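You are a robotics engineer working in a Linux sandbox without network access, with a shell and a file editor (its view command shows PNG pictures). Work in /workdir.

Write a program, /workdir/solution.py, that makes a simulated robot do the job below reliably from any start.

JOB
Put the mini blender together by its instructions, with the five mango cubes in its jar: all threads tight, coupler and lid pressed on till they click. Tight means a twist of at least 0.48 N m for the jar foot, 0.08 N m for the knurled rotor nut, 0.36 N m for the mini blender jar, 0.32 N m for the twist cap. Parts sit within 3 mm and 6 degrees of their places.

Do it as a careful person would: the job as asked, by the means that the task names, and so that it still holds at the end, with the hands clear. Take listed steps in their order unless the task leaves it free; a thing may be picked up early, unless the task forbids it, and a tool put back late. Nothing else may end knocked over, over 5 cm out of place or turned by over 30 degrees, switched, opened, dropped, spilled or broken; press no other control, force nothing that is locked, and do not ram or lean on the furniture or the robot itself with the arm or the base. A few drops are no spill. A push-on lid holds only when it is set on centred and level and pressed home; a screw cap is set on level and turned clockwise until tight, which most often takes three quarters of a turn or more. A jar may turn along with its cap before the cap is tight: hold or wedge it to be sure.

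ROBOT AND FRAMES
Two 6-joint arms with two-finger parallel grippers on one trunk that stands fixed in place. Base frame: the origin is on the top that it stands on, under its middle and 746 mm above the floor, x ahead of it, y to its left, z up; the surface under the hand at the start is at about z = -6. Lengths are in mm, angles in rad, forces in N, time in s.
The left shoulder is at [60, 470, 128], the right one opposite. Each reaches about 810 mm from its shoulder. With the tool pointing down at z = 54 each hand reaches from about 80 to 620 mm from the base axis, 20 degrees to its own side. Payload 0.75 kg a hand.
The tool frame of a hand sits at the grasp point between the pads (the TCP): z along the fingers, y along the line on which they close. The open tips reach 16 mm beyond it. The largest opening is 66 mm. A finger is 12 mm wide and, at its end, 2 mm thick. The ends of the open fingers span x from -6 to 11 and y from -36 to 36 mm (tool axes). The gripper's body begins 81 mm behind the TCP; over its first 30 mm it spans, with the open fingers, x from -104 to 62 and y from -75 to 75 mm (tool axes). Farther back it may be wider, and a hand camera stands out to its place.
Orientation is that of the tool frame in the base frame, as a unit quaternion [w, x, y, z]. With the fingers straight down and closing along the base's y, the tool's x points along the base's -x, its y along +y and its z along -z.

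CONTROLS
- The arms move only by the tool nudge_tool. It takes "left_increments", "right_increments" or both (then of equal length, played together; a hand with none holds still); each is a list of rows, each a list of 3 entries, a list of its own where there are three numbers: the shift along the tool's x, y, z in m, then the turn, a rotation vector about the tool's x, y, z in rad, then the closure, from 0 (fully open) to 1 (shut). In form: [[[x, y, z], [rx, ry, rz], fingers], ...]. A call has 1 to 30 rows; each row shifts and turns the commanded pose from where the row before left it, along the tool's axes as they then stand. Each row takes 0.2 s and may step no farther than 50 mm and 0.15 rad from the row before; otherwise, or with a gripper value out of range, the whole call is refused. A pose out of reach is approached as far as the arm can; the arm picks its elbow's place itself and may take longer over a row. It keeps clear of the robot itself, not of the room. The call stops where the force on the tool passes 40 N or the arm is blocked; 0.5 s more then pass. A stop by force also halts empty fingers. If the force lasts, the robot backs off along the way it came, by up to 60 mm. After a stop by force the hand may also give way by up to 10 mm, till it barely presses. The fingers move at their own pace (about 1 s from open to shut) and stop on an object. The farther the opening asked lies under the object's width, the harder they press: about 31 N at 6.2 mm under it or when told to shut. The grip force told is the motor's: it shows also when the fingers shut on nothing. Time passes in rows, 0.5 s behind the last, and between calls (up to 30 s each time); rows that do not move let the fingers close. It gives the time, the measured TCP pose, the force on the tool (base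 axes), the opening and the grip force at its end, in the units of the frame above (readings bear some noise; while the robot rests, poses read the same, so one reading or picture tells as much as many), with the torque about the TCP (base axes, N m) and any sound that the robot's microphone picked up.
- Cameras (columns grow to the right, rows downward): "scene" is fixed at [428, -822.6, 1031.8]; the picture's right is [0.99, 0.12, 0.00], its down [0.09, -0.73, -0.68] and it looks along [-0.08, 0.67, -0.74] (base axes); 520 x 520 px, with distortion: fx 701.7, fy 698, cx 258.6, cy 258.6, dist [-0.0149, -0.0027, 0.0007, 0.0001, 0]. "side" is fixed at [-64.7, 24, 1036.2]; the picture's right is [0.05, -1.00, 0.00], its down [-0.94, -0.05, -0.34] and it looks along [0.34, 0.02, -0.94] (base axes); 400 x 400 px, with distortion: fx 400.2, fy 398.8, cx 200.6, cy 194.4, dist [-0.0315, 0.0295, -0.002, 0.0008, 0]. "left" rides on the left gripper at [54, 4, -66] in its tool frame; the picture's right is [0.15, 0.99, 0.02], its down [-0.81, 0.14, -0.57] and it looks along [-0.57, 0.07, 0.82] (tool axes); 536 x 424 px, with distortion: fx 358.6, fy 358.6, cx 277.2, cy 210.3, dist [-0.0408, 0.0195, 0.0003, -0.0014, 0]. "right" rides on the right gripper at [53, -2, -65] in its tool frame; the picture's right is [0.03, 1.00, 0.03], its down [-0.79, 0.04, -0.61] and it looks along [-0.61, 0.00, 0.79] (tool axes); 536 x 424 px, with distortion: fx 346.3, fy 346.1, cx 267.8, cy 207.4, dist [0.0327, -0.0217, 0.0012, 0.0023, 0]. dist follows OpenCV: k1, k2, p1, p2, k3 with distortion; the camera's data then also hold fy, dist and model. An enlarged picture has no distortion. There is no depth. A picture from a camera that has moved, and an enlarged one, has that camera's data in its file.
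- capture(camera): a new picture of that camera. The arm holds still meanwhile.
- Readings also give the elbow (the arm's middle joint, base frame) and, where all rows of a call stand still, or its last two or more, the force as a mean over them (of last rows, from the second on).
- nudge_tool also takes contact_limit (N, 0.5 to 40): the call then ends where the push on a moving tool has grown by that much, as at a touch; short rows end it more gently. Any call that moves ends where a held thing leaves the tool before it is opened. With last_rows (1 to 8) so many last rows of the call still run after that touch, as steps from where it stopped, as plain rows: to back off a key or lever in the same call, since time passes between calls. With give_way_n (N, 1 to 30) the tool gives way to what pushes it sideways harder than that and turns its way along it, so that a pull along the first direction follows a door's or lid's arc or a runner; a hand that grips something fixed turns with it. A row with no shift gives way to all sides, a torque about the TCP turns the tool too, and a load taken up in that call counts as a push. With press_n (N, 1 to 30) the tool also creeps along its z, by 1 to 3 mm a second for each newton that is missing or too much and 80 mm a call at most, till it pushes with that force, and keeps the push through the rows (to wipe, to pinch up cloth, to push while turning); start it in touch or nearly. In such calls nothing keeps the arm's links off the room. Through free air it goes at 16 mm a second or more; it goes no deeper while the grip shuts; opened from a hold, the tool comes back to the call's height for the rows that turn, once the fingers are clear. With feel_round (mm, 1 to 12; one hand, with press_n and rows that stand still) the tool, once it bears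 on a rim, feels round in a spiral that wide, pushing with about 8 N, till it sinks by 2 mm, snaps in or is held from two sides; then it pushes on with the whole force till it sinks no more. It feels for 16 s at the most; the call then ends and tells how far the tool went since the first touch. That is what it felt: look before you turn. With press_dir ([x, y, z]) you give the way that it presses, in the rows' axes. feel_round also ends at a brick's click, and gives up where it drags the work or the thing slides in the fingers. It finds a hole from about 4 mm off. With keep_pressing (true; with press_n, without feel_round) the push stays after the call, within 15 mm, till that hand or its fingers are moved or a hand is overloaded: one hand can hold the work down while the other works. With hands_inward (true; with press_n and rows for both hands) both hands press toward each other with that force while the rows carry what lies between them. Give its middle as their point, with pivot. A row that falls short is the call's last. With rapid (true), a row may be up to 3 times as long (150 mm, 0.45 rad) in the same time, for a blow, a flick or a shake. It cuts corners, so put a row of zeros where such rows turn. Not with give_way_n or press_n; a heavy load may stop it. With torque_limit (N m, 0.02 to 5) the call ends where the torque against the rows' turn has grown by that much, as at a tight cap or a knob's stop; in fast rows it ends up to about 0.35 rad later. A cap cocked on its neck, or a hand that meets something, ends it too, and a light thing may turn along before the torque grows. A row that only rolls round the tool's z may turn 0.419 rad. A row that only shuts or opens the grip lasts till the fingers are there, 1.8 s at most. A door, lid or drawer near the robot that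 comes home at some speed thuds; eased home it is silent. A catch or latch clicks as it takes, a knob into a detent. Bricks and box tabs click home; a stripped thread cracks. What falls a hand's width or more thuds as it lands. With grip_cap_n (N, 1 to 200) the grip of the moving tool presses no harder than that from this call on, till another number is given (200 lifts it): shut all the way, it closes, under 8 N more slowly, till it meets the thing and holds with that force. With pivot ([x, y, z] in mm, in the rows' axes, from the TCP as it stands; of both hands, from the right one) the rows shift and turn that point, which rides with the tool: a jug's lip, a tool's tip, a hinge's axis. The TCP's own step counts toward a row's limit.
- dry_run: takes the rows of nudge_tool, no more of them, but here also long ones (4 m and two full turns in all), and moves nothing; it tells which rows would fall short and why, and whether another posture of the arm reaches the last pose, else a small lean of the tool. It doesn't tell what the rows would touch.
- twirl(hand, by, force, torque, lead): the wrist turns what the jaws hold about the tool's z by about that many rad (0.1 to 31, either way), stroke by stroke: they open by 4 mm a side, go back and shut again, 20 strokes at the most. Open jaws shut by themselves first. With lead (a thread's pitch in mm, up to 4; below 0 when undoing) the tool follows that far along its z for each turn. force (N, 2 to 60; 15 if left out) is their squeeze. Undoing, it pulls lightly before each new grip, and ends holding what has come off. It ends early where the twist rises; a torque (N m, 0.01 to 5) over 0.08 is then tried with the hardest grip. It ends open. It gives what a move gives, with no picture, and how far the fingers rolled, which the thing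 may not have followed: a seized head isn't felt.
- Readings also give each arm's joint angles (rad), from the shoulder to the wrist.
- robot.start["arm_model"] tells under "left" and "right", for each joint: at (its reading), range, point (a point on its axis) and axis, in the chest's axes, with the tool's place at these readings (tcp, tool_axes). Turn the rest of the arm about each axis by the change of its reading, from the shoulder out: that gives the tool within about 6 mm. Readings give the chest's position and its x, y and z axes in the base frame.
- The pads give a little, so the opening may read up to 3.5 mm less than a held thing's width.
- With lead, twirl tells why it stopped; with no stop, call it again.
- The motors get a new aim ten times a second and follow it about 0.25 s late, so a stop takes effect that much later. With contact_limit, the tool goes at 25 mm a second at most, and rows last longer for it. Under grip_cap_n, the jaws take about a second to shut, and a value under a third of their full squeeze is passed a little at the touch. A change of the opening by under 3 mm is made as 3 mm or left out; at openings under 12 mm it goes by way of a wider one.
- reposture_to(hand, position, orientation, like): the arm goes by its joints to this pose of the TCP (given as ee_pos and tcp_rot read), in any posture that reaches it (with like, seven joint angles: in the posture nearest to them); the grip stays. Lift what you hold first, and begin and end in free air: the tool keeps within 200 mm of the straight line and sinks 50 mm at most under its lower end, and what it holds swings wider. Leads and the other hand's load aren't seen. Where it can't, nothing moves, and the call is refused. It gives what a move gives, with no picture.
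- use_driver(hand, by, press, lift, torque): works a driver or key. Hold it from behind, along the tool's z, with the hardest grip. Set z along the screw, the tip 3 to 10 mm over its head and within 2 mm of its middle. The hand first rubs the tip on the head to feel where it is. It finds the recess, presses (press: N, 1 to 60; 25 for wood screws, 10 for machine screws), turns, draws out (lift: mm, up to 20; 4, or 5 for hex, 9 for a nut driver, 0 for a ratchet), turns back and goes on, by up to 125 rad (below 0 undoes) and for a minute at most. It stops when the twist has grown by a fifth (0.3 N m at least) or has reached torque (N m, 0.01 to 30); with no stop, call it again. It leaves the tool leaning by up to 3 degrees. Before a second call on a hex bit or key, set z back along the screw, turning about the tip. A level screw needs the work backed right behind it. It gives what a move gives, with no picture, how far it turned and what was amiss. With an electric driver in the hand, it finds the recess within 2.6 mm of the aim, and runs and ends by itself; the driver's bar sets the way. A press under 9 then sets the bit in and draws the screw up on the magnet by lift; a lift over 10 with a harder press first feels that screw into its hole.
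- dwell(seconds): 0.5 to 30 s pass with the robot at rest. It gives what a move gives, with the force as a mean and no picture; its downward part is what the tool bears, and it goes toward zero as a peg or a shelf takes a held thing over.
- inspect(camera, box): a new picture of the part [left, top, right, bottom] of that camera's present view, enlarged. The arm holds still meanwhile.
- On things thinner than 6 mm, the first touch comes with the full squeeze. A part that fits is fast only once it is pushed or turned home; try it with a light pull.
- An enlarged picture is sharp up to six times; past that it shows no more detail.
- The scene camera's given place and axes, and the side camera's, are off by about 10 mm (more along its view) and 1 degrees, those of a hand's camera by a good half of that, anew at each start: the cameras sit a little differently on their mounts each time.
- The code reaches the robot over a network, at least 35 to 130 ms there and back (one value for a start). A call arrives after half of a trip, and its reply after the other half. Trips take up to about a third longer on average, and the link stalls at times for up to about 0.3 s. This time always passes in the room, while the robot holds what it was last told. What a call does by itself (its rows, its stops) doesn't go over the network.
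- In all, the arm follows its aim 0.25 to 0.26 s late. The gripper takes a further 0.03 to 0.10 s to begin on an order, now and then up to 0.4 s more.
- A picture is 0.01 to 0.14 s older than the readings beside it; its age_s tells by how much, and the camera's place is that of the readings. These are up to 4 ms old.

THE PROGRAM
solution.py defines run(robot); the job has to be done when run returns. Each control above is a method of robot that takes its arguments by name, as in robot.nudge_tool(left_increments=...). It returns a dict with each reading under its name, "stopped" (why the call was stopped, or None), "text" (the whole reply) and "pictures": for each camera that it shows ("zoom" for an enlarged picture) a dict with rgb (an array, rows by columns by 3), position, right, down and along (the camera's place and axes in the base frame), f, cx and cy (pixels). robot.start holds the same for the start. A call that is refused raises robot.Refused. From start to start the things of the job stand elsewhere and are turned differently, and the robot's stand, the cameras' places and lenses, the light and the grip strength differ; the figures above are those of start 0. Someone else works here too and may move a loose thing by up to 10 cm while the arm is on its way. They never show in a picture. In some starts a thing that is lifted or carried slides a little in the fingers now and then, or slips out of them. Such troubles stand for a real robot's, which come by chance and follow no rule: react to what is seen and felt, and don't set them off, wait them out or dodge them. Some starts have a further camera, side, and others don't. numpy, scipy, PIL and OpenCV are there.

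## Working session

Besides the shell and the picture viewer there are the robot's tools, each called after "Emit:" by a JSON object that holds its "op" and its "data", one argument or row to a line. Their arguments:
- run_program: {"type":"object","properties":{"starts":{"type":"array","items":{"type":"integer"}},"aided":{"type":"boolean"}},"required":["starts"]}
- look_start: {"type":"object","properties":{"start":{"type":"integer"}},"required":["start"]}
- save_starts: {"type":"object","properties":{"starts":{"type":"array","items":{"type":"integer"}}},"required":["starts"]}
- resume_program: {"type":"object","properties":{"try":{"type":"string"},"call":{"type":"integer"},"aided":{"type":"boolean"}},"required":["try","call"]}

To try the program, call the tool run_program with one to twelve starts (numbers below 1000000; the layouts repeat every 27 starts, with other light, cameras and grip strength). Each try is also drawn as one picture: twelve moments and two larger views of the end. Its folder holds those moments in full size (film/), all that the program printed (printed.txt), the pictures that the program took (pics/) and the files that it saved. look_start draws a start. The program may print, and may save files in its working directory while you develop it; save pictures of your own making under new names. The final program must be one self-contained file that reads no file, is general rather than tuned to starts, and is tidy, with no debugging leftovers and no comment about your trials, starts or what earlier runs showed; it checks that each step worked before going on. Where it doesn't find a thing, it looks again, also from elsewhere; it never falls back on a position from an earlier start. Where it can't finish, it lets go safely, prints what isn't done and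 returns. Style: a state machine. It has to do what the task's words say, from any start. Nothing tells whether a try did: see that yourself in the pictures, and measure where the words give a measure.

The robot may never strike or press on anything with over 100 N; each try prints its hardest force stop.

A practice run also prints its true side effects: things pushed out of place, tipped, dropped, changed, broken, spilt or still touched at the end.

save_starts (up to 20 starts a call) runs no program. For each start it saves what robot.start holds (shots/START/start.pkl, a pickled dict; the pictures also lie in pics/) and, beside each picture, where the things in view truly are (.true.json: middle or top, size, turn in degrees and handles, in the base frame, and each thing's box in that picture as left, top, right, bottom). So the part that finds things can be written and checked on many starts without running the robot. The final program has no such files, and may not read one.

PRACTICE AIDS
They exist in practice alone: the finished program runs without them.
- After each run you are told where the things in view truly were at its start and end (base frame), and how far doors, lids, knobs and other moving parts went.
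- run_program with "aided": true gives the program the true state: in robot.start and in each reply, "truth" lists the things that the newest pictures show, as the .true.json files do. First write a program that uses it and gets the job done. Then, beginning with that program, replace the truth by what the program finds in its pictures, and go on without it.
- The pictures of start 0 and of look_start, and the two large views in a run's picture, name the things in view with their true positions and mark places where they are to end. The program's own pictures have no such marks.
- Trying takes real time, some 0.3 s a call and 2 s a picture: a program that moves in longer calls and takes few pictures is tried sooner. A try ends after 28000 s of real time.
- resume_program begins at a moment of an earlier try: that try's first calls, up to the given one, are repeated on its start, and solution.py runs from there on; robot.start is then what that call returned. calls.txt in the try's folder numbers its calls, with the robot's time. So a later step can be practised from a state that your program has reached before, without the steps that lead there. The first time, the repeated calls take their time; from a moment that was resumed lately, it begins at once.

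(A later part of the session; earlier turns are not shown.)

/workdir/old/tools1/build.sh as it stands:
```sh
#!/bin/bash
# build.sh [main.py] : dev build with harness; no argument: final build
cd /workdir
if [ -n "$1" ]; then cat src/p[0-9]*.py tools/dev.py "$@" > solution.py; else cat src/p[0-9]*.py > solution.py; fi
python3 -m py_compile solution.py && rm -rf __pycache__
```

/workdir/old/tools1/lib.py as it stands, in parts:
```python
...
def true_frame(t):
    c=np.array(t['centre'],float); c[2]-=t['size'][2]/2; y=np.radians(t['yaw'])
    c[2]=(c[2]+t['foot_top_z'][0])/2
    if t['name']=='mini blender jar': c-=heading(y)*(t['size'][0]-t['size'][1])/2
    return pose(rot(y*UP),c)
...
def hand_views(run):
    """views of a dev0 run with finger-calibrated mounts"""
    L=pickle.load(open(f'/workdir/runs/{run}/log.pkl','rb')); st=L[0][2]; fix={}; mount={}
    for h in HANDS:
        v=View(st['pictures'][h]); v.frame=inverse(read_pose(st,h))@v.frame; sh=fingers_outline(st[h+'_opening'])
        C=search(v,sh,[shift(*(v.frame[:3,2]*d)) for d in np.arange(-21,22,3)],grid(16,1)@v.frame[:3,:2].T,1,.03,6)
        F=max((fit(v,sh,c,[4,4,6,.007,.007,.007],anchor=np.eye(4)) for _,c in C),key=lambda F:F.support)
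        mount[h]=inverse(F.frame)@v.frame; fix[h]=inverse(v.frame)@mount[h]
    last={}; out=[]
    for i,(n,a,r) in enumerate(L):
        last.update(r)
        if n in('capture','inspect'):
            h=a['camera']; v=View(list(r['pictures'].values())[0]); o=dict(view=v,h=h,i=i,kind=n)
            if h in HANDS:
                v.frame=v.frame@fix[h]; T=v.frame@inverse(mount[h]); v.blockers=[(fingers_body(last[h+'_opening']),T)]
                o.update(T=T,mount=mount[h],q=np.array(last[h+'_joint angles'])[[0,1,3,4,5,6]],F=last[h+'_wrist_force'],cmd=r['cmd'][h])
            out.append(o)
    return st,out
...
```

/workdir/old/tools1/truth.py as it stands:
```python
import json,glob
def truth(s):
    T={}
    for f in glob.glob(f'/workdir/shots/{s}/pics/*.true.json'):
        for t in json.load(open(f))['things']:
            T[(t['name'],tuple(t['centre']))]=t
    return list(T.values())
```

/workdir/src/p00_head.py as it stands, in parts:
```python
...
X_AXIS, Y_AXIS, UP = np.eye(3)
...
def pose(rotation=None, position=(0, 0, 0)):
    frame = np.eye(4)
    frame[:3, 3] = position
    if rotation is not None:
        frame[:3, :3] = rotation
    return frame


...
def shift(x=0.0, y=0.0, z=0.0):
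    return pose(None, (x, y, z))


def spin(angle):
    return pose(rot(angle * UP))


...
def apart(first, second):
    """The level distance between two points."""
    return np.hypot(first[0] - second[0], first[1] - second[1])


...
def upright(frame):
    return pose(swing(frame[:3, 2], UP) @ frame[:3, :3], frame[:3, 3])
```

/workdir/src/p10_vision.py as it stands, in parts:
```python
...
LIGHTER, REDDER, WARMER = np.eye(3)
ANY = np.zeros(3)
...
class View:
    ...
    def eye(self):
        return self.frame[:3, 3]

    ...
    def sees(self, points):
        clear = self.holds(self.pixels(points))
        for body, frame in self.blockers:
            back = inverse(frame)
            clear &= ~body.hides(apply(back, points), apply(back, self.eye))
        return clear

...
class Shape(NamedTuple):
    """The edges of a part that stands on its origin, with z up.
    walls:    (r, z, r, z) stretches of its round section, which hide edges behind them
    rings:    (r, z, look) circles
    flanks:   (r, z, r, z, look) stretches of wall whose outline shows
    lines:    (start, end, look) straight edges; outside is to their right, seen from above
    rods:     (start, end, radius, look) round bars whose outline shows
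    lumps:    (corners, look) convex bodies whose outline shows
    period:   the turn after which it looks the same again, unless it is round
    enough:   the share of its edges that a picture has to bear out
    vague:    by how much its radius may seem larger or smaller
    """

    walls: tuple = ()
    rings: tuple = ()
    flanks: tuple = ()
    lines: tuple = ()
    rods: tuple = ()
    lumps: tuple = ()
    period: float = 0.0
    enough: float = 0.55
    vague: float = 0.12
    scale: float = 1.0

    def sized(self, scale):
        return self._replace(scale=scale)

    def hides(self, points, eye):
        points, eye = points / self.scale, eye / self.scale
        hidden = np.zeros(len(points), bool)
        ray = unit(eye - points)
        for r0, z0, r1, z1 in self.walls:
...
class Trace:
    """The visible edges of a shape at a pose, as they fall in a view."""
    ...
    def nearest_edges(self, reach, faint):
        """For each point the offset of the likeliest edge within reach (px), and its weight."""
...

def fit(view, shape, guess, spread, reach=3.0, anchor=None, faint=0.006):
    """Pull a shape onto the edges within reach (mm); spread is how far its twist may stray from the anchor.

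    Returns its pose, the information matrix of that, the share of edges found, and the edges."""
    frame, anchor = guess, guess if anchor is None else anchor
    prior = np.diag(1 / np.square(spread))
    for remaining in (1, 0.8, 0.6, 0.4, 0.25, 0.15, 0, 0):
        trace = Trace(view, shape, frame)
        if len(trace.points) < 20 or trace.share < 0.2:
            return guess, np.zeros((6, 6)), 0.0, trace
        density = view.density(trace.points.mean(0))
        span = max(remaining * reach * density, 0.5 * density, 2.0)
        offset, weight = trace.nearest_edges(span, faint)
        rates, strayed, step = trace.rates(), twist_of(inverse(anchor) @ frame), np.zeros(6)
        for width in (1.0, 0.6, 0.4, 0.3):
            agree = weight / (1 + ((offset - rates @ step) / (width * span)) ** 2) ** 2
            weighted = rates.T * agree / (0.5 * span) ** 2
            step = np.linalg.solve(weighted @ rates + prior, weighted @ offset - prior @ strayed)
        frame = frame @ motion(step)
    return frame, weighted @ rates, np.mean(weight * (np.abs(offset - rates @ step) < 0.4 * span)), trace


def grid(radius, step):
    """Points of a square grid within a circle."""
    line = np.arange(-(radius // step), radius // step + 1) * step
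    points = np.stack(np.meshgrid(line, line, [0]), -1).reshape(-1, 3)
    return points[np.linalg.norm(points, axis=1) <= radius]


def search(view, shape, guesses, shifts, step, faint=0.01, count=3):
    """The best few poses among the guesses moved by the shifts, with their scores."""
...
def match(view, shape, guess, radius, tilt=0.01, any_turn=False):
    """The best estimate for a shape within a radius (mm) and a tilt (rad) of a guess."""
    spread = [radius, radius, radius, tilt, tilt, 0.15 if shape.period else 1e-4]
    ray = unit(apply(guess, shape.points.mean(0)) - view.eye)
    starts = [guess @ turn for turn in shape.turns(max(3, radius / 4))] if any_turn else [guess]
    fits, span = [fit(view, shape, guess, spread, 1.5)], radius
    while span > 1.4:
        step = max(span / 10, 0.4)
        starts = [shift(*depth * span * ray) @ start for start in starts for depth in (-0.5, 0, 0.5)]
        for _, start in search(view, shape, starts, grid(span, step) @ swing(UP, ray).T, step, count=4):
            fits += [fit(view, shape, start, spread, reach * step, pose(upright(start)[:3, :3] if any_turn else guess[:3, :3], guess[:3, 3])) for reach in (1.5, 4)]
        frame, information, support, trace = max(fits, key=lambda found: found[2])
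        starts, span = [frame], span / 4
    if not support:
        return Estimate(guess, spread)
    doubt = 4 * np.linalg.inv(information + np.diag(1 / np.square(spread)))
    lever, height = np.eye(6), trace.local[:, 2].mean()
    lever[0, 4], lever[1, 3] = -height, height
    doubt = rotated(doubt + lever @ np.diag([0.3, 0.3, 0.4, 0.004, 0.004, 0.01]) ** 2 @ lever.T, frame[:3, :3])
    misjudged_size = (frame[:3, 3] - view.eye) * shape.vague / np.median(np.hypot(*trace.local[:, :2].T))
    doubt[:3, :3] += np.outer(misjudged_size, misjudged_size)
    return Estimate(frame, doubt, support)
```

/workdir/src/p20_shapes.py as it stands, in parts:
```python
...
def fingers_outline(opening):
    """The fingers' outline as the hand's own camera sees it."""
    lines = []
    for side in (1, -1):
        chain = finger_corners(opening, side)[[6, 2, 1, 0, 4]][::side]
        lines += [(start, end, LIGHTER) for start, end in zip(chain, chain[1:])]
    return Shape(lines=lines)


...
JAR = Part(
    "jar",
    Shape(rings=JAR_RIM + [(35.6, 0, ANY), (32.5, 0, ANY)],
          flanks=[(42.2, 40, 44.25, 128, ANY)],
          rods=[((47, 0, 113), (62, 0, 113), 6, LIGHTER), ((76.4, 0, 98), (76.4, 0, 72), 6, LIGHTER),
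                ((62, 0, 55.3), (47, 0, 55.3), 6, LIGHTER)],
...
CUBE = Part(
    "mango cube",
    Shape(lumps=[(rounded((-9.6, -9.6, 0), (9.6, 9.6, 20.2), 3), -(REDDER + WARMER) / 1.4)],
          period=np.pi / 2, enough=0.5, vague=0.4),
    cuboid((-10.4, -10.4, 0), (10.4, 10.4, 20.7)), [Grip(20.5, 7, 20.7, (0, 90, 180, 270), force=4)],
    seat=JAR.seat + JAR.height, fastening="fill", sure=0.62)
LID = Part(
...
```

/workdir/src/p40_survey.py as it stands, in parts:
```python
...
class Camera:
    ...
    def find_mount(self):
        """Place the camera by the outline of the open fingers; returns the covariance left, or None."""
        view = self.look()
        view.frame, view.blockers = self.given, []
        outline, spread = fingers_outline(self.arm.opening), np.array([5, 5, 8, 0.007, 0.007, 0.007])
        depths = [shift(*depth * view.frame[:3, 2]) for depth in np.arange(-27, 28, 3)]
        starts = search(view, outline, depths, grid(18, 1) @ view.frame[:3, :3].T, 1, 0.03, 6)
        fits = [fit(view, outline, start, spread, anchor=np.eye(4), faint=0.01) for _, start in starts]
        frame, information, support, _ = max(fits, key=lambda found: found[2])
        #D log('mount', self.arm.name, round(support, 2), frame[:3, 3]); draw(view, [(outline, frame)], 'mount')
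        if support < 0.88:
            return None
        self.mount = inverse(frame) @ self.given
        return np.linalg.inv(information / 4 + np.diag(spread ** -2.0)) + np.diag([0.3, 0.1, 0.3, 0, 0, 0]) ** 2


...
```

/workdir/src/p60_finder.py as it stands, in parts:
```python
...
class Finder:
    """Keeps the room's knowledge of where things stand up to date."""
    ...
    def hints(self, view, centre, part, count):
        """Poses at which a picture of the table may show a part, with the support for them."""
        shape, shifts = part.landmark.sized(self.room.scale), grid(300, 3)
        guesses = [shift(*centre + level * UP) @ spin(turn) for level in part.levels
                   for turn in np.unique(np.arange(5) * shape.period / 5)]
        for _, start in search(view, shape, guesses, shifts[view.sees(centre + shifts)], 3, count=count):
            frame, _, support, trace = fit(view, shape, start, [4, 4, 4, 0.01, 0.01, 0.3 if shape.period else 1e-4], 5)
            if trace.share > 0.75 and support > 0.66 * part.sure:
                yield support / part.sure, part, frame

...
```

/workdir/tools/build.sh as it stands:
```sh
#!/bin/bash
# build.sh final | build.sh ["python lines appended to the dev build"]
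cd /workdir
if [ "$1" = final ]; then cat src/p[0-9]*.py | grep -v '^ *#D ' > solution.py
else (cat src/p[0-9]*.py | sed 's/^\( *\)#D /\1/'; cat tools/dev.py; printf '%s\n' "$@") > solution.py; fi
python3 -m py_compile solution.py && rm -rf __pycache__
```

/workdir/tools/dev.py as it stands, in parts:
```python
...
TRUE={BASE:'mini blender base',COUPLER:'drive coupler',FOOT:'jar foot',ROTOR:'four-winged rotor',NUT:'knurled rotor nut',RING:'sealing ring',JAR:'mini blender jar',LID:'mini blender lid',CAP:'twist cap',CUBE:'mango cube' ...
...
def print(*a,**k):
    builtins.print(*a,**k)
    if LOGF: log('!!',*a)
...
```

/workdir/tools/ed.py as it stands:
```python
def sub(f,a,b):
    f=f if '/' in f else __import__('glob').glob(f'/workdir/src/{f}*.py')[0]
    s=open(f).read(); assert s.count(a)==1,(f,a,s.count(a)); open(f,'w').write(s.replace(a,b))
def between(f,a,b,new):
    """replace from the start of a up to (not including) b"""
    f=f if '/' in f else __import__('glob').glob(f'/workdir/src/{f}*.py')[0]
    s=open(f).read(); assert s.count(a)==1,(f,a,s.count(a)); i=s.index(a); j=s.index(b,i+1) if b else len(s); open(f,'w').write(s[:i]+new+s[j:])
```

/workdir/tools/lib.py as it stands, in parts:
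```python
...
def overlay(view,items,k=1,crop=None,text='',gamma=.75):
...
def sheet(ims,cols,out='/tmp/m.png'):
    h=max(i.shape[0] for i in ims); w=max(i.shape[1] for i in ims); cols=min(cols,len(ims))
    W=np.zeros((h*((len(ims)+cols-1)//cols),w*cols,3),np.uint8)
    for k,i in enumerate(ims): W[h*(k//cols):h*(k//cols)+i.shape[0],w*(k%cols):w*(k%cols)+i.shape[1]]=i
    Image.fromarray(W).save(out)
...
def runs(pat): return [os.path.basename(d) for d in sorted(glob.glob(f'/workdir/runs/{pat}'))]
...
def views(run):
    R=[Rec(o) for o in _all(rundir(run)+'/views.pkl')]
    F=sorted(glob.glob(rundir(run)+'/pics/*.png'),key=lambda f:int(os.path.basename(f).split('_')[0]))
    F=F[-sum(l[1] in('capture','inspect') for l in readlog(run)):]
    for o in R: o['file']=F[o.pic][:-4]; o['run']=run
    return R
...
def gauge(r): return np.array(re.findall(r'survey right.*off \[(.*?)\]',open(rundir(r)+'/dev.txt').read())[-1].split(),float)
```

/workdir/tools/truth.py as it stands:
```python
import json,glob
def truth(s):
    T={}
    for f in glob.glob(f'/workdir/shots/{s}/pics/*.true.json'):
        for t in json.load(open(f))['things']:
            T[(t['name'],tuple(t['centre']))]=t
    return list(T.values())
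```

```bash
cd /workdir && cat > /tmp/a.py <<'E'
exec(open('/workdir/tools/lib.py').read())
ims=[]
for r in ['046_start5','046_start1','046_start8']:
    g=gauge(r)
    for o in views(r):
        if o.kind!='scan': continue
        v=o.view; F=shift(*g)@true_frame(o.truth['mini blender jar'])
        sh=JAR.landmark.sized(o.scale)
        t=Trace(v,sh,F)
        if t.share>.5:
            f,_,s,_=fit(v,sh,F,[4,4,4,.01,.01,1e-4],5)
            f2,_,s2,_=fit(v,JAR.shape.sized(o.scale),F,[4,4,4,.01,.01,.1],5)
            print(r,o.n,round(t.share,2),round(s,2),round(s2,2),F[:3,3],o.centre,apart(F[:3,3],o.centre), v.sees(F[:3,3][None]))
            ims.append(overlay(v,[],text=f'{r} {o.n}'))
sheet(ims[:9],3)
E
python3 /tmp/a.py
```

```text
046_start5 41 1.0 0.54 0.57 [ 479.59 -122.22    1.55] [ 330.   -270.     -3.62] 210.2752815711937 [ True]
046_start5 106 0.61 0.96 0.7 [ 479.59 -122.22    1.55] [ 520.   -200.     -3.62] 87.65233816410968 [ True]
046_start5 113 1.0 0.59 0.63 [ 479.59 -122.22    1.55] [ 300.   -120.     -3.62] 179.6018353239952 [ True]
046_start1 39 1.0 0.63 0.63 [ 460.31 -200.75   -0.45] [ 330.   -270.     -2.11] 147.56530169292074 [ True]
046_start1 59 0.88 0.95 0.65 [ 460.31 -200.75   -0.45] [ 400.   -190.     -2.11] 61.25860721077691 [ True]
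046_start1 67 0.6 0.73 0.66 [ 460.31 -200.75   -0.45] [ 210.   -300.     -2.11] 269.2662551936593 [ True]
046_start8 41 0.83 0.84 0.6 [ 285.12 -220.14    1.8 ] [ 330.   -270.     -1.75] 67.0855760376402 [ True]
046_start8 86 1.0 0.89 0.72 [ 285.12 -220.14    1.8 ] [ 210.   -300.     -1.75] 109.63439848469358 [ True]
046_start8 113 0.5 0.99 0.72 [ 285.12 -220.14    1.8 ] [ 430.   -340.     -1.75] 188.03601721672462 [ True]
```

View /tmp/m.png

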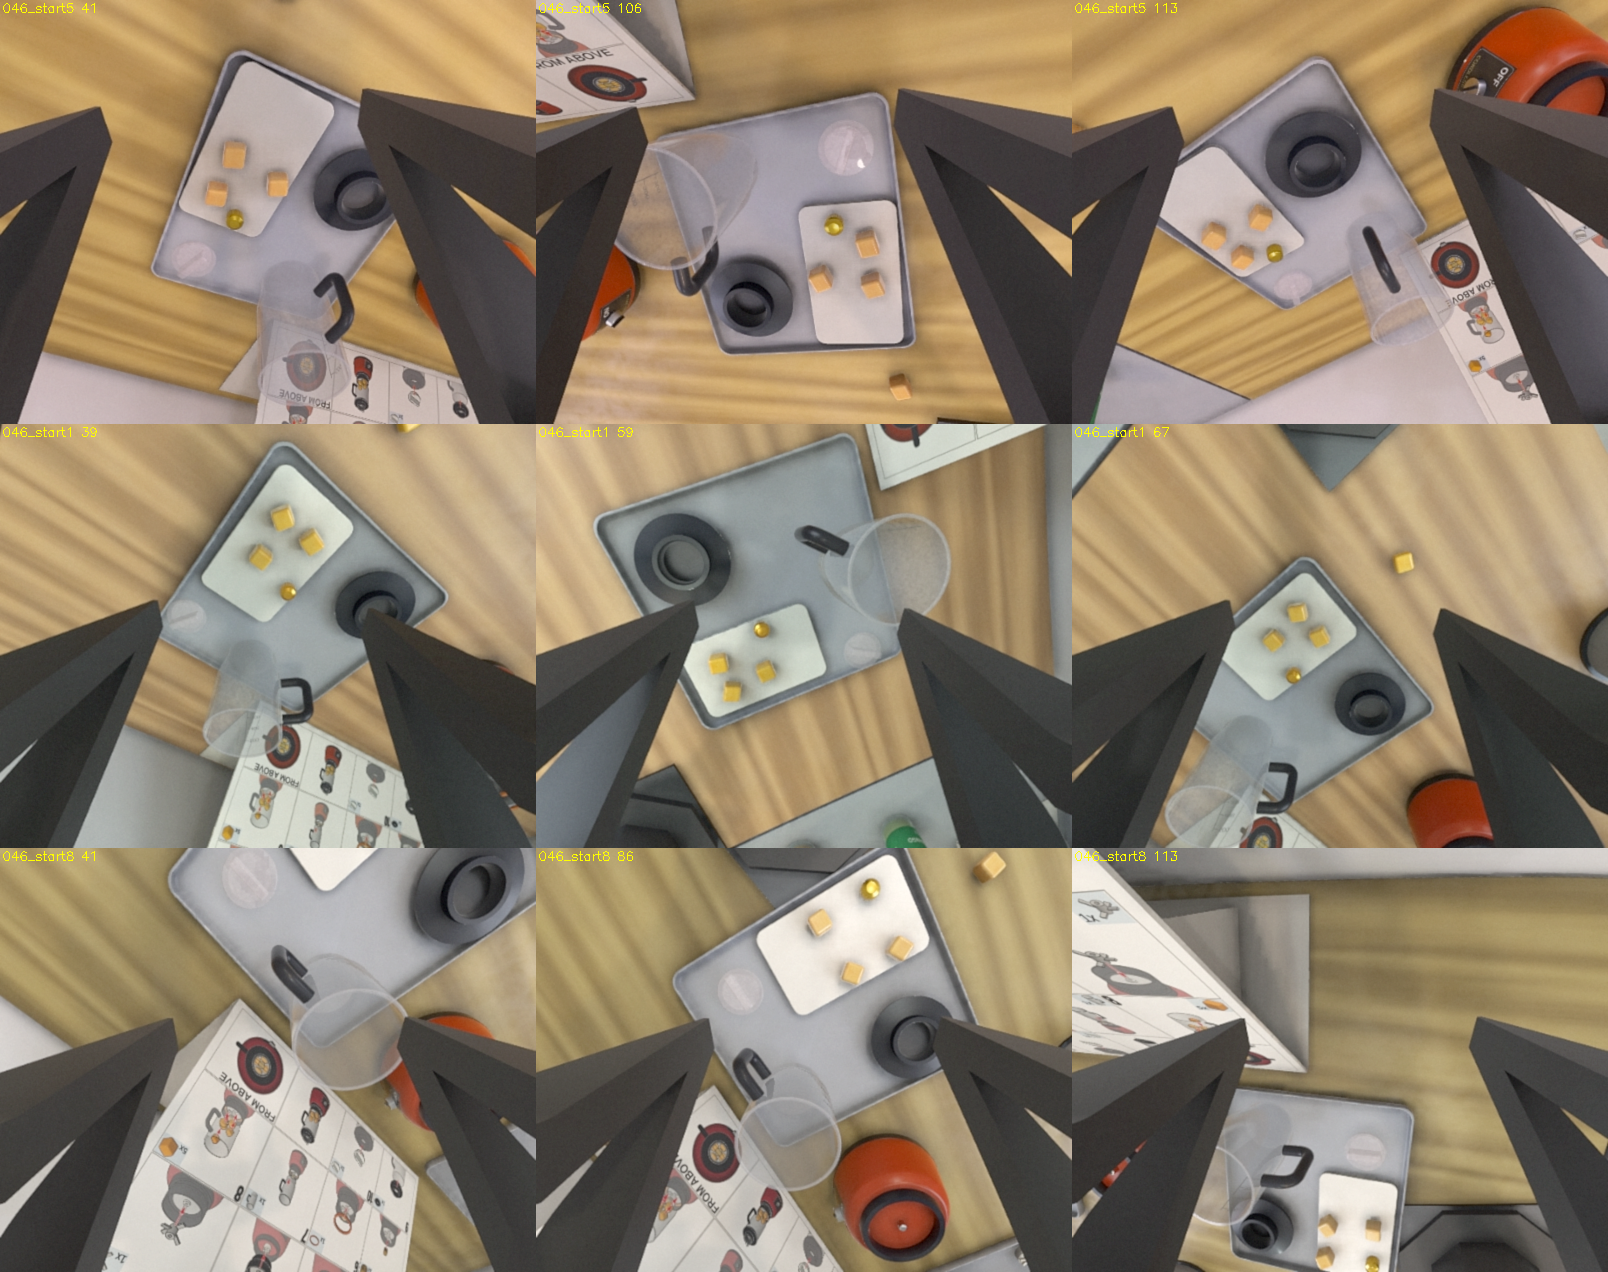

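```bash
cd /workdir && cat > /tmp/a.py <<'E'
exec(open('/workdir/tools/lib.py').read())
ims=[]
for r in ['046_start5','046_start8']:
    for o in views(r):
        if o.kind!='scan' or o.centre[1]>0: continue
        ims.append(overlay(o.view,[],k=.6,text=f'{r} {o.n} {o.centre[:2]}'))
    ims.append(ims[-1]*0)
sheet(ims,5)
E
python3 /tmp/a.py; grep 'face right' runs/046_start8/dev.txt | sed -n 6,16p
```

```text
[39] face right [ 330.   -270.     28.25] 330 [0. 0.] [-0.  0.  0.  0.]
[60] face right [ 400.   -190.     28.25] 330 [ 0.39 -2.6 ] [-0.  0.  0.  0.]
[83] face right [ 210.   -300.     28.25] 330 [0. 0.] [-0.3  0.   0.   0. ]
[98] face right [ 190.   -170.     28.25] 330 [0. 0.] [-0.1  0.   0.   0. ]
[105] face right [  60.   -270.     28.25] 330 [0. 0.] [-0.3  0.   0.   0. ]
[110] face right [ 430.   -340.     28.25] 330 [0.39 2.6 ] [-0.  0.  0.  0.]
[118] face right [ 300.   -410.     28.25] 330 [ 0.2 -1.3] [-0.2  0.   0.   0. ]
[127] face right [ 520.   -200.     28.25] 330 [0.39 2.6 ] [-0.  0.  0.  0.]
[133] face right [ 300.   -120.     28.25] 330 [ 0.2 -1.3] [-0.  0.  0.  0.]
[147] face right [ 139.58 -181.63   26.44] 210 [ 0.05 -1.2 ] [-0.  0.  0.  0.]
[149] face right [ 138.79 -181.77   26.27] 210 [0.05 1.2 ] [-0.  0.  0.  0.]
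```

View /tmp/m.png

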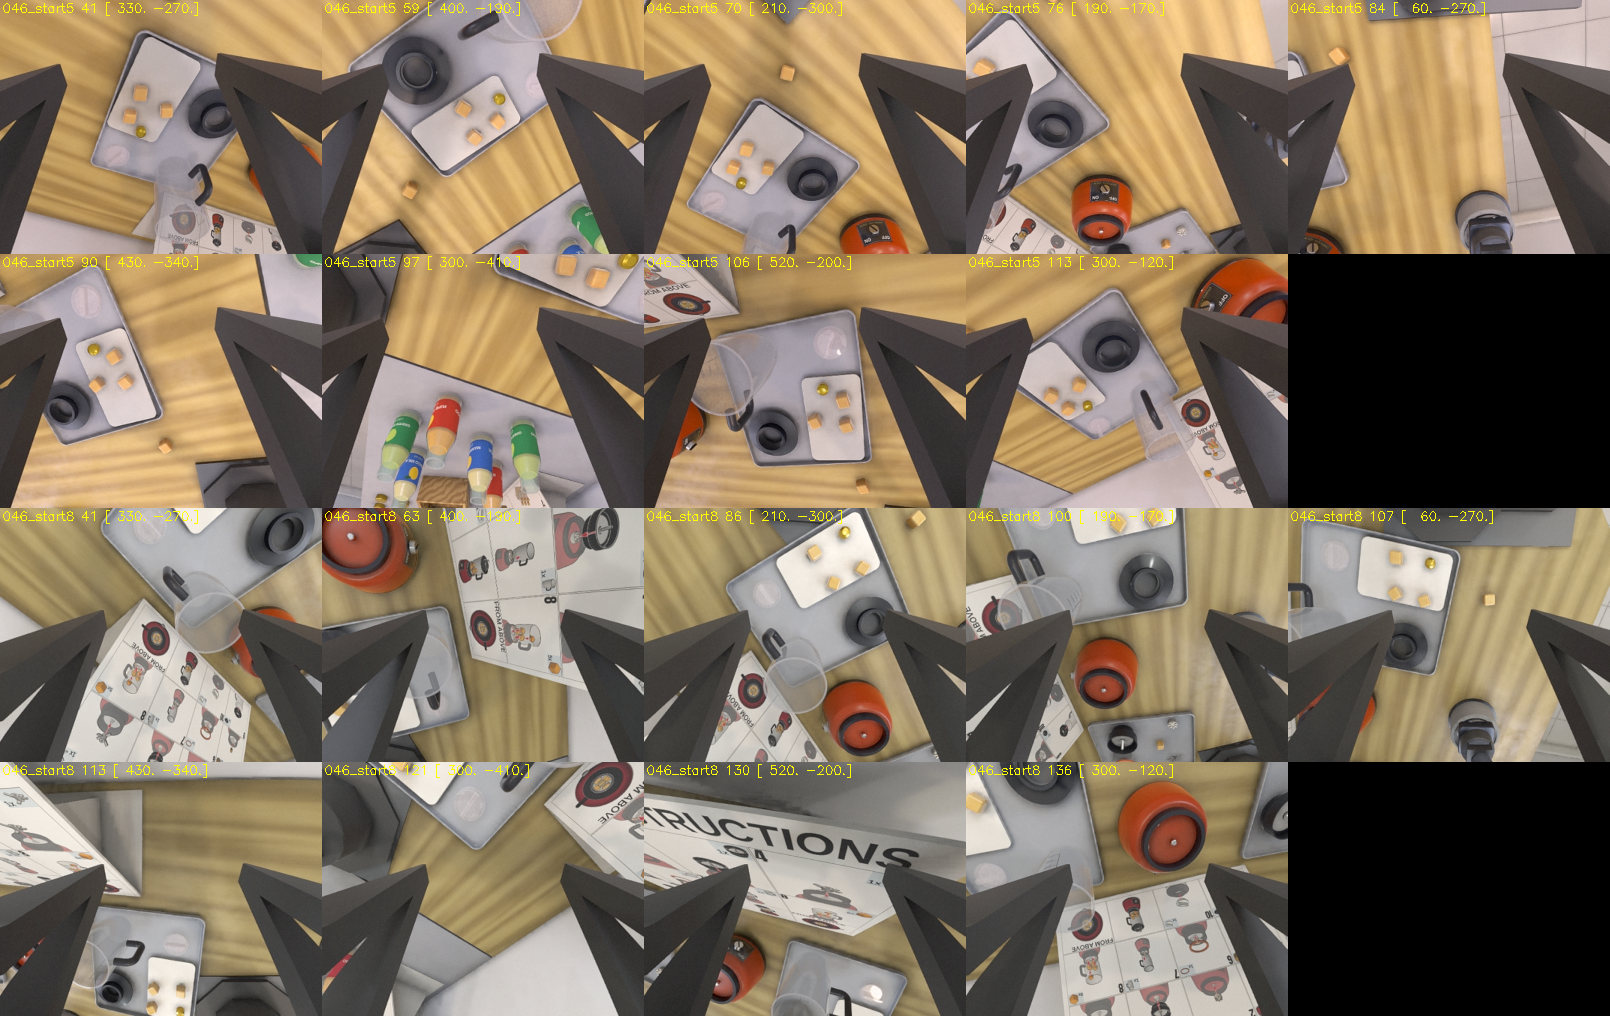

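```bash
cd /workdir && ls runs | tail -22; cat > /tmp/a.py <<'E'
exec(open('/workdir/tools/lib.py').read())
ims=[]
C=CUBE.shape.lumps[0][0]
for r in runs('04[456]*'):
    try: g=gauge(r)
    except: continue
    for o in views(r):
        if o.kind!='scan' and o.kind is not CUBE: continue
        for c in o.cubes:
            F=shift(*g)@true_frame(c)
            if F[2,3]-(true_frame(o.truth['mini blender base'])[2,3]+g[2])>2.5: continue
            v=o.view; out=[]
            for look in (CUBE.shape.lumps[0][1],ANY,-REDDER):
                sh=CUBE.shape._replace(lumps=[(C,look)]).sized(o.scale)
                t=Trace(v,sh,F)
                if t.share<.9: break
                e=match(v,sh,F,8); out.append(e.support)
            if out:
                print(r,o.n,o.kind=='scan',np.array(out))
                ims.append(overlay(v,[(Shape(rings=[(24,10,ANY)]),e.frame)],k=1,crop=130,text=f'{r[-7:]} {o.n}'))
sheet(ims[:60],10)
E
python3 /tmp/a.py
```

```text
035_start34
036_start34
037_start34
038_start34
039_start34
040_start34
041_start34
042_start34
043_start34
044_start0
044_start34
045_start1
045_start11
045_start15
045_start2
045_start4
045_start5
045_start8
045_start9
046_start1
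046_start5
046_start8
044_start0 88 True [0.98 1.   0.92]
044_start0 93 True [0.99 1.   0.94]
044_start0 95 True [0.84 0.79 0.63]
044_start34 77 True [0.96 0.92 0.74]
044_start34 103 True [0.76 1.   0.55]
045_start1 39 True [0.99 1.   0.59]
045_start1 43 True [0.99 1.   0.49]
045_start1 51 True [1.   1.   0.57]
045_start1 53 True [0.76 0.98 0.35]
045_start1 55 True [0.84 0.95 0.47]
045_start11 42 True [0.99 0.92 0.81]
045_start11 46 True [0.9  0.97 0.74]
045_start11 54 True [0.92 1.   0.69]
045_start11 56 True [0.8  0.95 0.63]
045_start11 58 True [0.81 0.89 0.71]
045_start15 46 True [0.83 1.   0.6 ]
045_start15 56 True [0.9  0.95 0.38]
045_start15 58 True [0.87 0.86 0.39]
045_start4 46 True [0.89 1.   0.58]
045_start4 58 True [0.85 0.94 0.5 ]
045_start5 45 True [0.93 0.84 0.79]
045_start5 55 True [0.8  0.92 0.78]
045_start8 57 True [0.66 0.7  0.59]
046_start1 67 True [0.99 1.   0.56]
046_start1 68 False [0.92 0.9  0.7 ]
046_start5 59 True [0.8  0.92 0.72]
046_start5 61 False [0.72 0.76 0.75]
046_start5 70 True [0.9  1.   0.85]
046_start5 80 True [0.86 0.92 0.78]
046_start5 90 True [0.82 0.97 0.75]
046_start5 106 True [0.77 0.9  0.68]
046_start8 86 True [0.74 0.89 0.63]
046_start8 107 True [0.69 0.9  0.6 ]
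```

View /tmp/m.png

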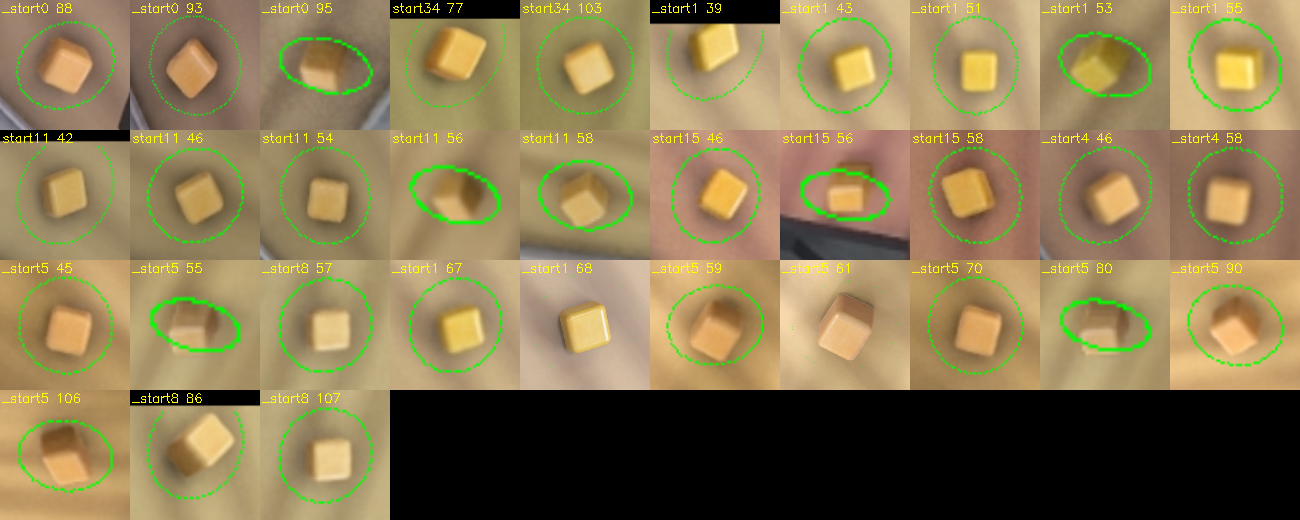

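```bash
cd /workdir && cat > /tmp/a.py <<'E'
exec(open('/workdir/tools/lib.py').read())
C=CUBE.shape.lumps[0][0]
def look(c): return -(REDDER+WARMER)/1.4-c*LIGHTER
cs=eval(sys.argv[1])
rank={c:[] for c in cs}
for r in runs('04[56]*'):
    try: g=gauge(r)
    except: continue
    for o in views(r):
        if o.kind!='scan': continue
        v=o.view; Fs=[shift(*g)@true_frame(c) for c in o.cubes]
        Fs=[F for F in Fs if F[2,3]-o.centre[2]<3 and Trace(v,CUBE.shape,F).share>.9 and apart(F[:3,3],o.centre)<250 and F[1,3]<0]
        if not Fs: continue
        for c in cs:
            sh=CUBE.shape._replace(lumps=[(C,look(c))]).sized(o.scale); shifts=grid(300,3)
            G=[shift(*o.centre+6*UP)@spin(t) for t in np.arange(5)*np.pi/10]
            R=search(v,sh,G,shifts[v.sees(o.centre+shifts)],3,count=12)
            for F in Fs:
                k=[i for i,(s,f) in enumerate(R) if apart(f[:3,3],F[:3,3])<14]
                rank[c].append((k[0],int(100*R[k[0]][0])) if k else (99,0))
for c in cs: print(c,[a for a,b in rank[c]],[b for a,b in rank[c]])
E
export OMP_NUM_THREADS=1; python3 /tmp/a.py "0,.2" & python3 /tmp/a.py ".35,.55"; wait
cat > /tmp/b.py <<'E'
exec(open('/workdir/tools/lib.py').read())
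C=CUBE.shape.lumps[0][0]
def look(c): return -(REDDER+WARMER)/1.4-c*LIGHTER
R=[]
for r in runs('04[46]*'):
    g=gauge(r)
    for o in views(r):
        if o.kind is CUBE: R.append((o,o.view,min(apart(o.guess[:3,3],true_frame(c)[:3,3]+g) for c in o.cubes)<14))
for c in (0,.35):
  for faint in (.006,.015,.03):
    T=[];F=[]
    for o,v,t in R:
        sh=CUBE.shape._replace(lumps=[(C,look(c))]).sized(o.scale)
        (T if t else F).append(fit(v,sh,o.found.frame,[8,8,8,.01,.01,.15],1.5,faint=faint)[2])
    print(c,faint,np.sort(T)[:8],np.sort(F)[-8:])
E
python3 /tmp/b.py
```

```text
0.35 [4, 3, 0, 0, 4, 4, 0, 0, 2, 0, 3, 0, 1, 3, 3, 4, 1, 3, 6, 3] [67, 92, 94, 95, 92, 93, 94, 94, 94, 91, 91, 92, 94, 91, 91, 84, 94, 82, 72, 89]
0.55 [5, 3, 0, 0, 4, 2, 0, 0, 3, 0, 3, 0, 0, 1, 3, 3, 0, 3, 4, 0] [67, 92, 95, 95, 92, 93, 95, 94, 93, 91, 92, 93, 94, 93, 92, 87, 94, 85, 76, 95]
0 [4, 3, 0, 0, 4, 4, 3, 3, 3, 0, 4, 1, 4, 4, 3, 5, 4, 4, 5, 4] [62, 91, 93, 92, 83, 91, 84, 90, 93, 89, 84, 88, 84, 75, 91, 70, 88, 79, 83, 69]
0.2 [4, 3, 0, 0, 4, 4, 0, 0, 2, 0, 3, 0, 2, 4, 3, 4, 2, 4, 7, 3] [66, 92, 94, 94, 91, 92, 92, 93, 94, 90, 88, 91, 92, 84, 91, 76, 93, 79, 71, 85]
0 0.006 [0.61 0.62 0.65 0.65 0.71 0.75 0.76 0.79] [0.53 0.53 0.54 0.54 0.57 0.58 0.59 0.61]
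0 0.015 [0.6  0.61 0.61 0.62 0.66 0.71 0.72 0.73] [0.39 0.39 0.4  0.4  0.41 0.42 0.47 0.51]
0 0.03 [0.43 0.52 0.53 0.54 0.57 0.59 0.6  0.64] [0.34 0.35 0.35 0.35 0.35 0.35 0.38 0.44]
0.35 0.006 [0.52 0.59 0.64 0.69 0.72 0.72 0.73 0.73] [0.49 0.5  0.51 0.52 0.53 0.54 0.55 0.58]
0.35 0.015 [0.5  0.61 0.62 0.64 0.66 0.66 0.67 0.71] [0.37 0.37 0.38 0.38 0.4  0.41 0.42 0.43]
0.35 0.03 [0.45 0.47 0.56 0.56 0.6  0.61 0.62 0.64] [0.29 0.3  0.31 0.31 0.34 0.34 0.35 0.38]
```

```bash
cd /workdir && python3 - <<'E'
exec(open('/workdir/tools/ed.py').read())
sub('p10',"    vague:    by how much its radius may seem larger or smaller\n","    vague:    by how much its radius may seem larger or smaller\n    faint:    the contrast at which an edge counts half\n")
sub('p10',"    vague: float = 0.12\n","    vague: float = 0.12\n    faint: float = 0.006\n")
sub('p10',"reach=3.0, anchor=None, faint=0.006):","reach=3.0, anchor=None):")
sub('p10',"trace.nearest_edges(span, faint)","trace.nearest_edges(span, shape.faint)")
sub('p10',"""            fits += [fit(view, shape, start, spread, reach * step, pose(upright(start)[:3, :3] if any_turn else guess[:3, :3], guess[:3, 3])) for reach in (1.5, 4)]
""","""            anchor = pose((upright(start) if any_turn else guess)[:3, :3], guess[:3, 3])
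            fits += [fit(view, shape, start, spread, reach * step, anchor) for reach in (1.5, 4)]
""")
sub('p40',"anchor=np.eye(4), faint=0.01)","anchor=np.eye(4))")
sub('p20',"return Shape(lines=lines)","return Shape(lines=lines, faint=0.01)")
sub('p20',"""-(REDDER + WARMER) / 1.4)],
          period=np.pi / 2, enough=0.5, vague=0.4),""","""-(REDDER + WARMER + LIGHTER / 2) / 1.4)],
          period=np.pi / 2, enough=0.45, vague=0.4, faint=0.015),""")
sub('p20','fastening="fill", sure=0.62)','fastening="fill", sure=0.55)')
sub('p60',"if trace.share > 0.75 and","if trace.share > 0.8 - part.girth / 130 and")
E
cat > /tmp/a.py <<'E'
exec(open('/workdir/tools/lib.py').read())
for r in runs(sys.argv[1]):
    try: g=gauge(r)
    except: continue
    res={}; false={}
    for o in views(r):
        if o.kind!='scan': continue
        v=o.view
        room=types.SimpleNamespace(scale=o.scale); f=Finder(room)
        for part in (CUBE,JAR):
            Fs=[shift(*g)@true_frame(c) for c in (o.cubes if part is CUBE else [o.truth[TRUE[part]]])]
            for F in Fs: res.setdefault((part.name,*F[:2,3].round()),[])
            if not any(Trace(v,part.landmark,F).share>.4 for F in Fs): continue
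            for s,_,fr in f.hints(v,o.centre,part,7 if part is CUBE else 3):
                F=min(Fs,key=lambda F:apart(F[:3,3],fr[:3,3]))
                if apart(F[:3,3],fr[:3,3])<16: res[(part.name,*F[:2,3].round())].append(int(100*s*part.sure))
                else: false.setdefault(part.name,[]).append(int(100*s*part.sure))
    print(r,[(k[0][0],v) for k,v in res.items()],'FALSE',false,flush=True)
E
export OMP_NUM_THREADS=1; python3 /tmp/a.py "046*" & python3 /tmp/a.py "045_start[1249]"; wait
```

```text
046_start1 [('m', [60, 95, 67, 74]), ('m', [99, 80]), ('m', [83, 99, 53, 88]), ('m', [90, 86, 77]), ('m', [91]), ('j', [95])] FALSE {'mango cube': [53, 38, 41, 43, 45, 37, 53, 46]}
045_start1 [('m', [72, 71, 58, 77]), ('m', [99, 99, 99, 99]), ('m', [80, 91, 69, 89]), ('m', [74, 75, 93, 78]), ('m', [94, 95, 93]), ('j', [67, 65, 61])] FALSE {'mango cube': [44, 55, 46, 38, 53, 42, 55, 55, 39, 39, 45, 43, 41, 42, 39, 47, 41, 43, 41, 38, 43, 47, 46, 39, 46, 54, 51, 60, 47], 'jar': [43]}
046_start5 [('m', [82, 89, 85, 92, 89, 91, 91, 98, 91, 89, 87]), ('m', [94, 97, 98, 98, 98, 62, 81, 86, 91]), ('m', [90, 96, 95, 53, 94, 61, 93, 46, 98]), ('m', [98, 81, 59, 98, 85, 81, 91, 98, 98]), ('m', [86, 64, 50, 60]), ('j', [93])] FALSE {'mango cube': [38, 46, 36, 43, 41, 46, 43, 59, 45, 50, 36, 57, 43, 44, 50, 49, 37, 41, 59, 69, 43, 48, 44, 46, 36, 48, 47, 45, 48, 52, 66, 36]}
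045_start2 [('m', [94, 95]), ('m', [69, 99, 97, 99, 99, 99, 99]), ('m', [84, 70]), ('m', [75, 98, 98]), ('m', [92, 98, 75, 96, 39, 98]), ('j', [99, 93, 98, 85])] FALSE {'mango cube': [44, 48, 49, 46, 60, 40, 38, 42, 73, 38, 42, 42, 46, 42, 73, 40, 43, 41, 47, 48, 41, 37, 72, 52, 46, 36, 40, 40, 48, 36], 'jar': [46, 49]}
045_start4 [('m', [98, 84, 41]), ('m', [72, 95, 79]), ('m', [94, 97, 83, 86, 99, 99, 99]), ('m', [98, 98, 85, 98]), ('m', [90, 80, 83]), ('j', [68, 69, 87])] FALSE {'mango cube': [40, 44, 44, 51, 49, 48, 60, 60, 39, 42, 50, 58, 38, 38, 64, 53, 40], 'jar': [35]}
046_start8 [('m', [53, 86, 90]), ('m', [77, 73, 43, 72, 97, 98, 89, 36, 77, 72, 70]), ('m', [76, 79, 66]), ('m', [70, 98, 94, 76, 90]), ('m', [62, 82]), ('j', [83, 88, 77, 99, 98])] FALSE {'mango cube': [63, 44, 40, 36, 40, 64, 43, 39, 57, 48, 52, 49, 44, 42, 39, 40, 45, 53, 41, 40, 45, 56, 54, 53, 57, 57, 41, 46, 41, 42], 'jar': [67, 47, 45, 44]}
045_start9 [('m', [91, 81, 41, 94, 95, 91]), ('m', [75, 92, 94, 79]), ('m', [96, 90, 93, 66, 74]), ('m', [94, 97, 64, 94, 90, 36, 47]), ('m', [97, 91, 97, 92, 97]), ('j', [74, 78, 94])] FALSE {'mango cube': [54, 53, 46, 67, 40, 47, 44, 47, 45, 72, 43, 43, 40, 43, 38, 48, 41, 47, 48, 48, 39, 42, 73, 57, 58, 54, 57, 54, 52, 43, 58, 40], 'jar': [57, 37]}
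```

```bash
cd /workdir && tools/build.sh "STOP=':recover'" "RESUME=('046_start1',137)"
```

```text
(no output)
```

Emit:
{"op": "resume_program", "data": {
  "try": "046_start1",
  "call": 137,
  "aided": true
}}

```text
start 1: the program ran to its end; ended at 931 s after 395 calls; force stops 0; side effects: mb jar is still touched; picture: runs/047_start1/film.png
truly, at the start (base frame, mm): mini blender base middle [315.0, 88.0, 43.0], turned 100.0 degrees; four-winged rotor middle [282.0, 394.0, 7.0], turned -156.0 degrees; sealing ring middle [429.0, 393.0, 24.0], turned 77.0 degrees; mango cube middle [279.0, -289.0, 17.0], turned -31.0 degrees; mango cube middle [315.0, 331.0, 9.0], turned 89.0 degrees; mango cube middle [326.0, -282.0, 17.0], turned -90.0 degrees; mango cube middle [280.0, -250.0, 17.0], turned -104.0 degrees; mango cube middle [152.0, -254.0, 5.0], turned 67.0 degrees; drive coupler middle [270.0, 253.0, 7.0], turned 90.0 degrees; jar foot middle [436.0, 268.0, 24.0], turned 10.0 degrees; knurled rotor nut middle [340.0, -232.0, 15.0], turned 108.0 degrees; mini blender jar middle [450.0, -186.0, 63.0], turned 136.0 degrees; mini blender lid middle [294.0, -135.0, 14.0], turned -166.0 degrees; twist cap middle [448.0, -309.0, 12.0], turned 149.0 degrees; small fruit board middle [320.0, -270.0, 3.0], turned 89.0 degrees; blender jar tray middle [366.0, -203.0, 2.0], turned -91.0 degrees
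truly, at the end (base frame, mm): mini blender base middle [313.0, 90.0, 43.0], turned 97.0 degrees; four-winged rotor middle [313.0, 90.0, 114.0], turned 62.0 degrees; sealing ring middle [312.0, 90.0, 105.0], turned 68.0 degrees; mango cube middle [285.0, -287.0, 17.0], turned -31.0 degrees; mango cube middle [315.0, 331.0, 9.0], turned 89.0 degrees; mango cube middle [331.0, -281.0, 17.0], turned -90.0 degrees; mango cube middle [286.0, -249.0, 17.0], turned -104.0 degrees; mango cube middle [152.0, -254.0, 5.0], turned 67.0 degrees; drive coupler middle [313.0, 90.0, 87.0], turned 31.0 degrees; jar foot middle [313.0, 90.0, 104.0], turned -67.0 degrees; knurled rotor nut middle [313.0, 90.0, 130.0], turned -168.0 degrees; mini blender jar middle [302.0, 77.0, 181.0], turned -121.0 degrees; mini blender lid middle [300.0, -133.0, 14.0], turned -166.0 degrees; twist cap middle [454.0, -307.0, 12.0], turned 149.0 degrees; blender parts tray middle [353.0, 338.0, 9.0], turned -91.0 degrees; mini blender leaflet middle [621.0, 87.0, 135.0], turned -89.0 degrees
jar, place: it is not seen over its seat
```

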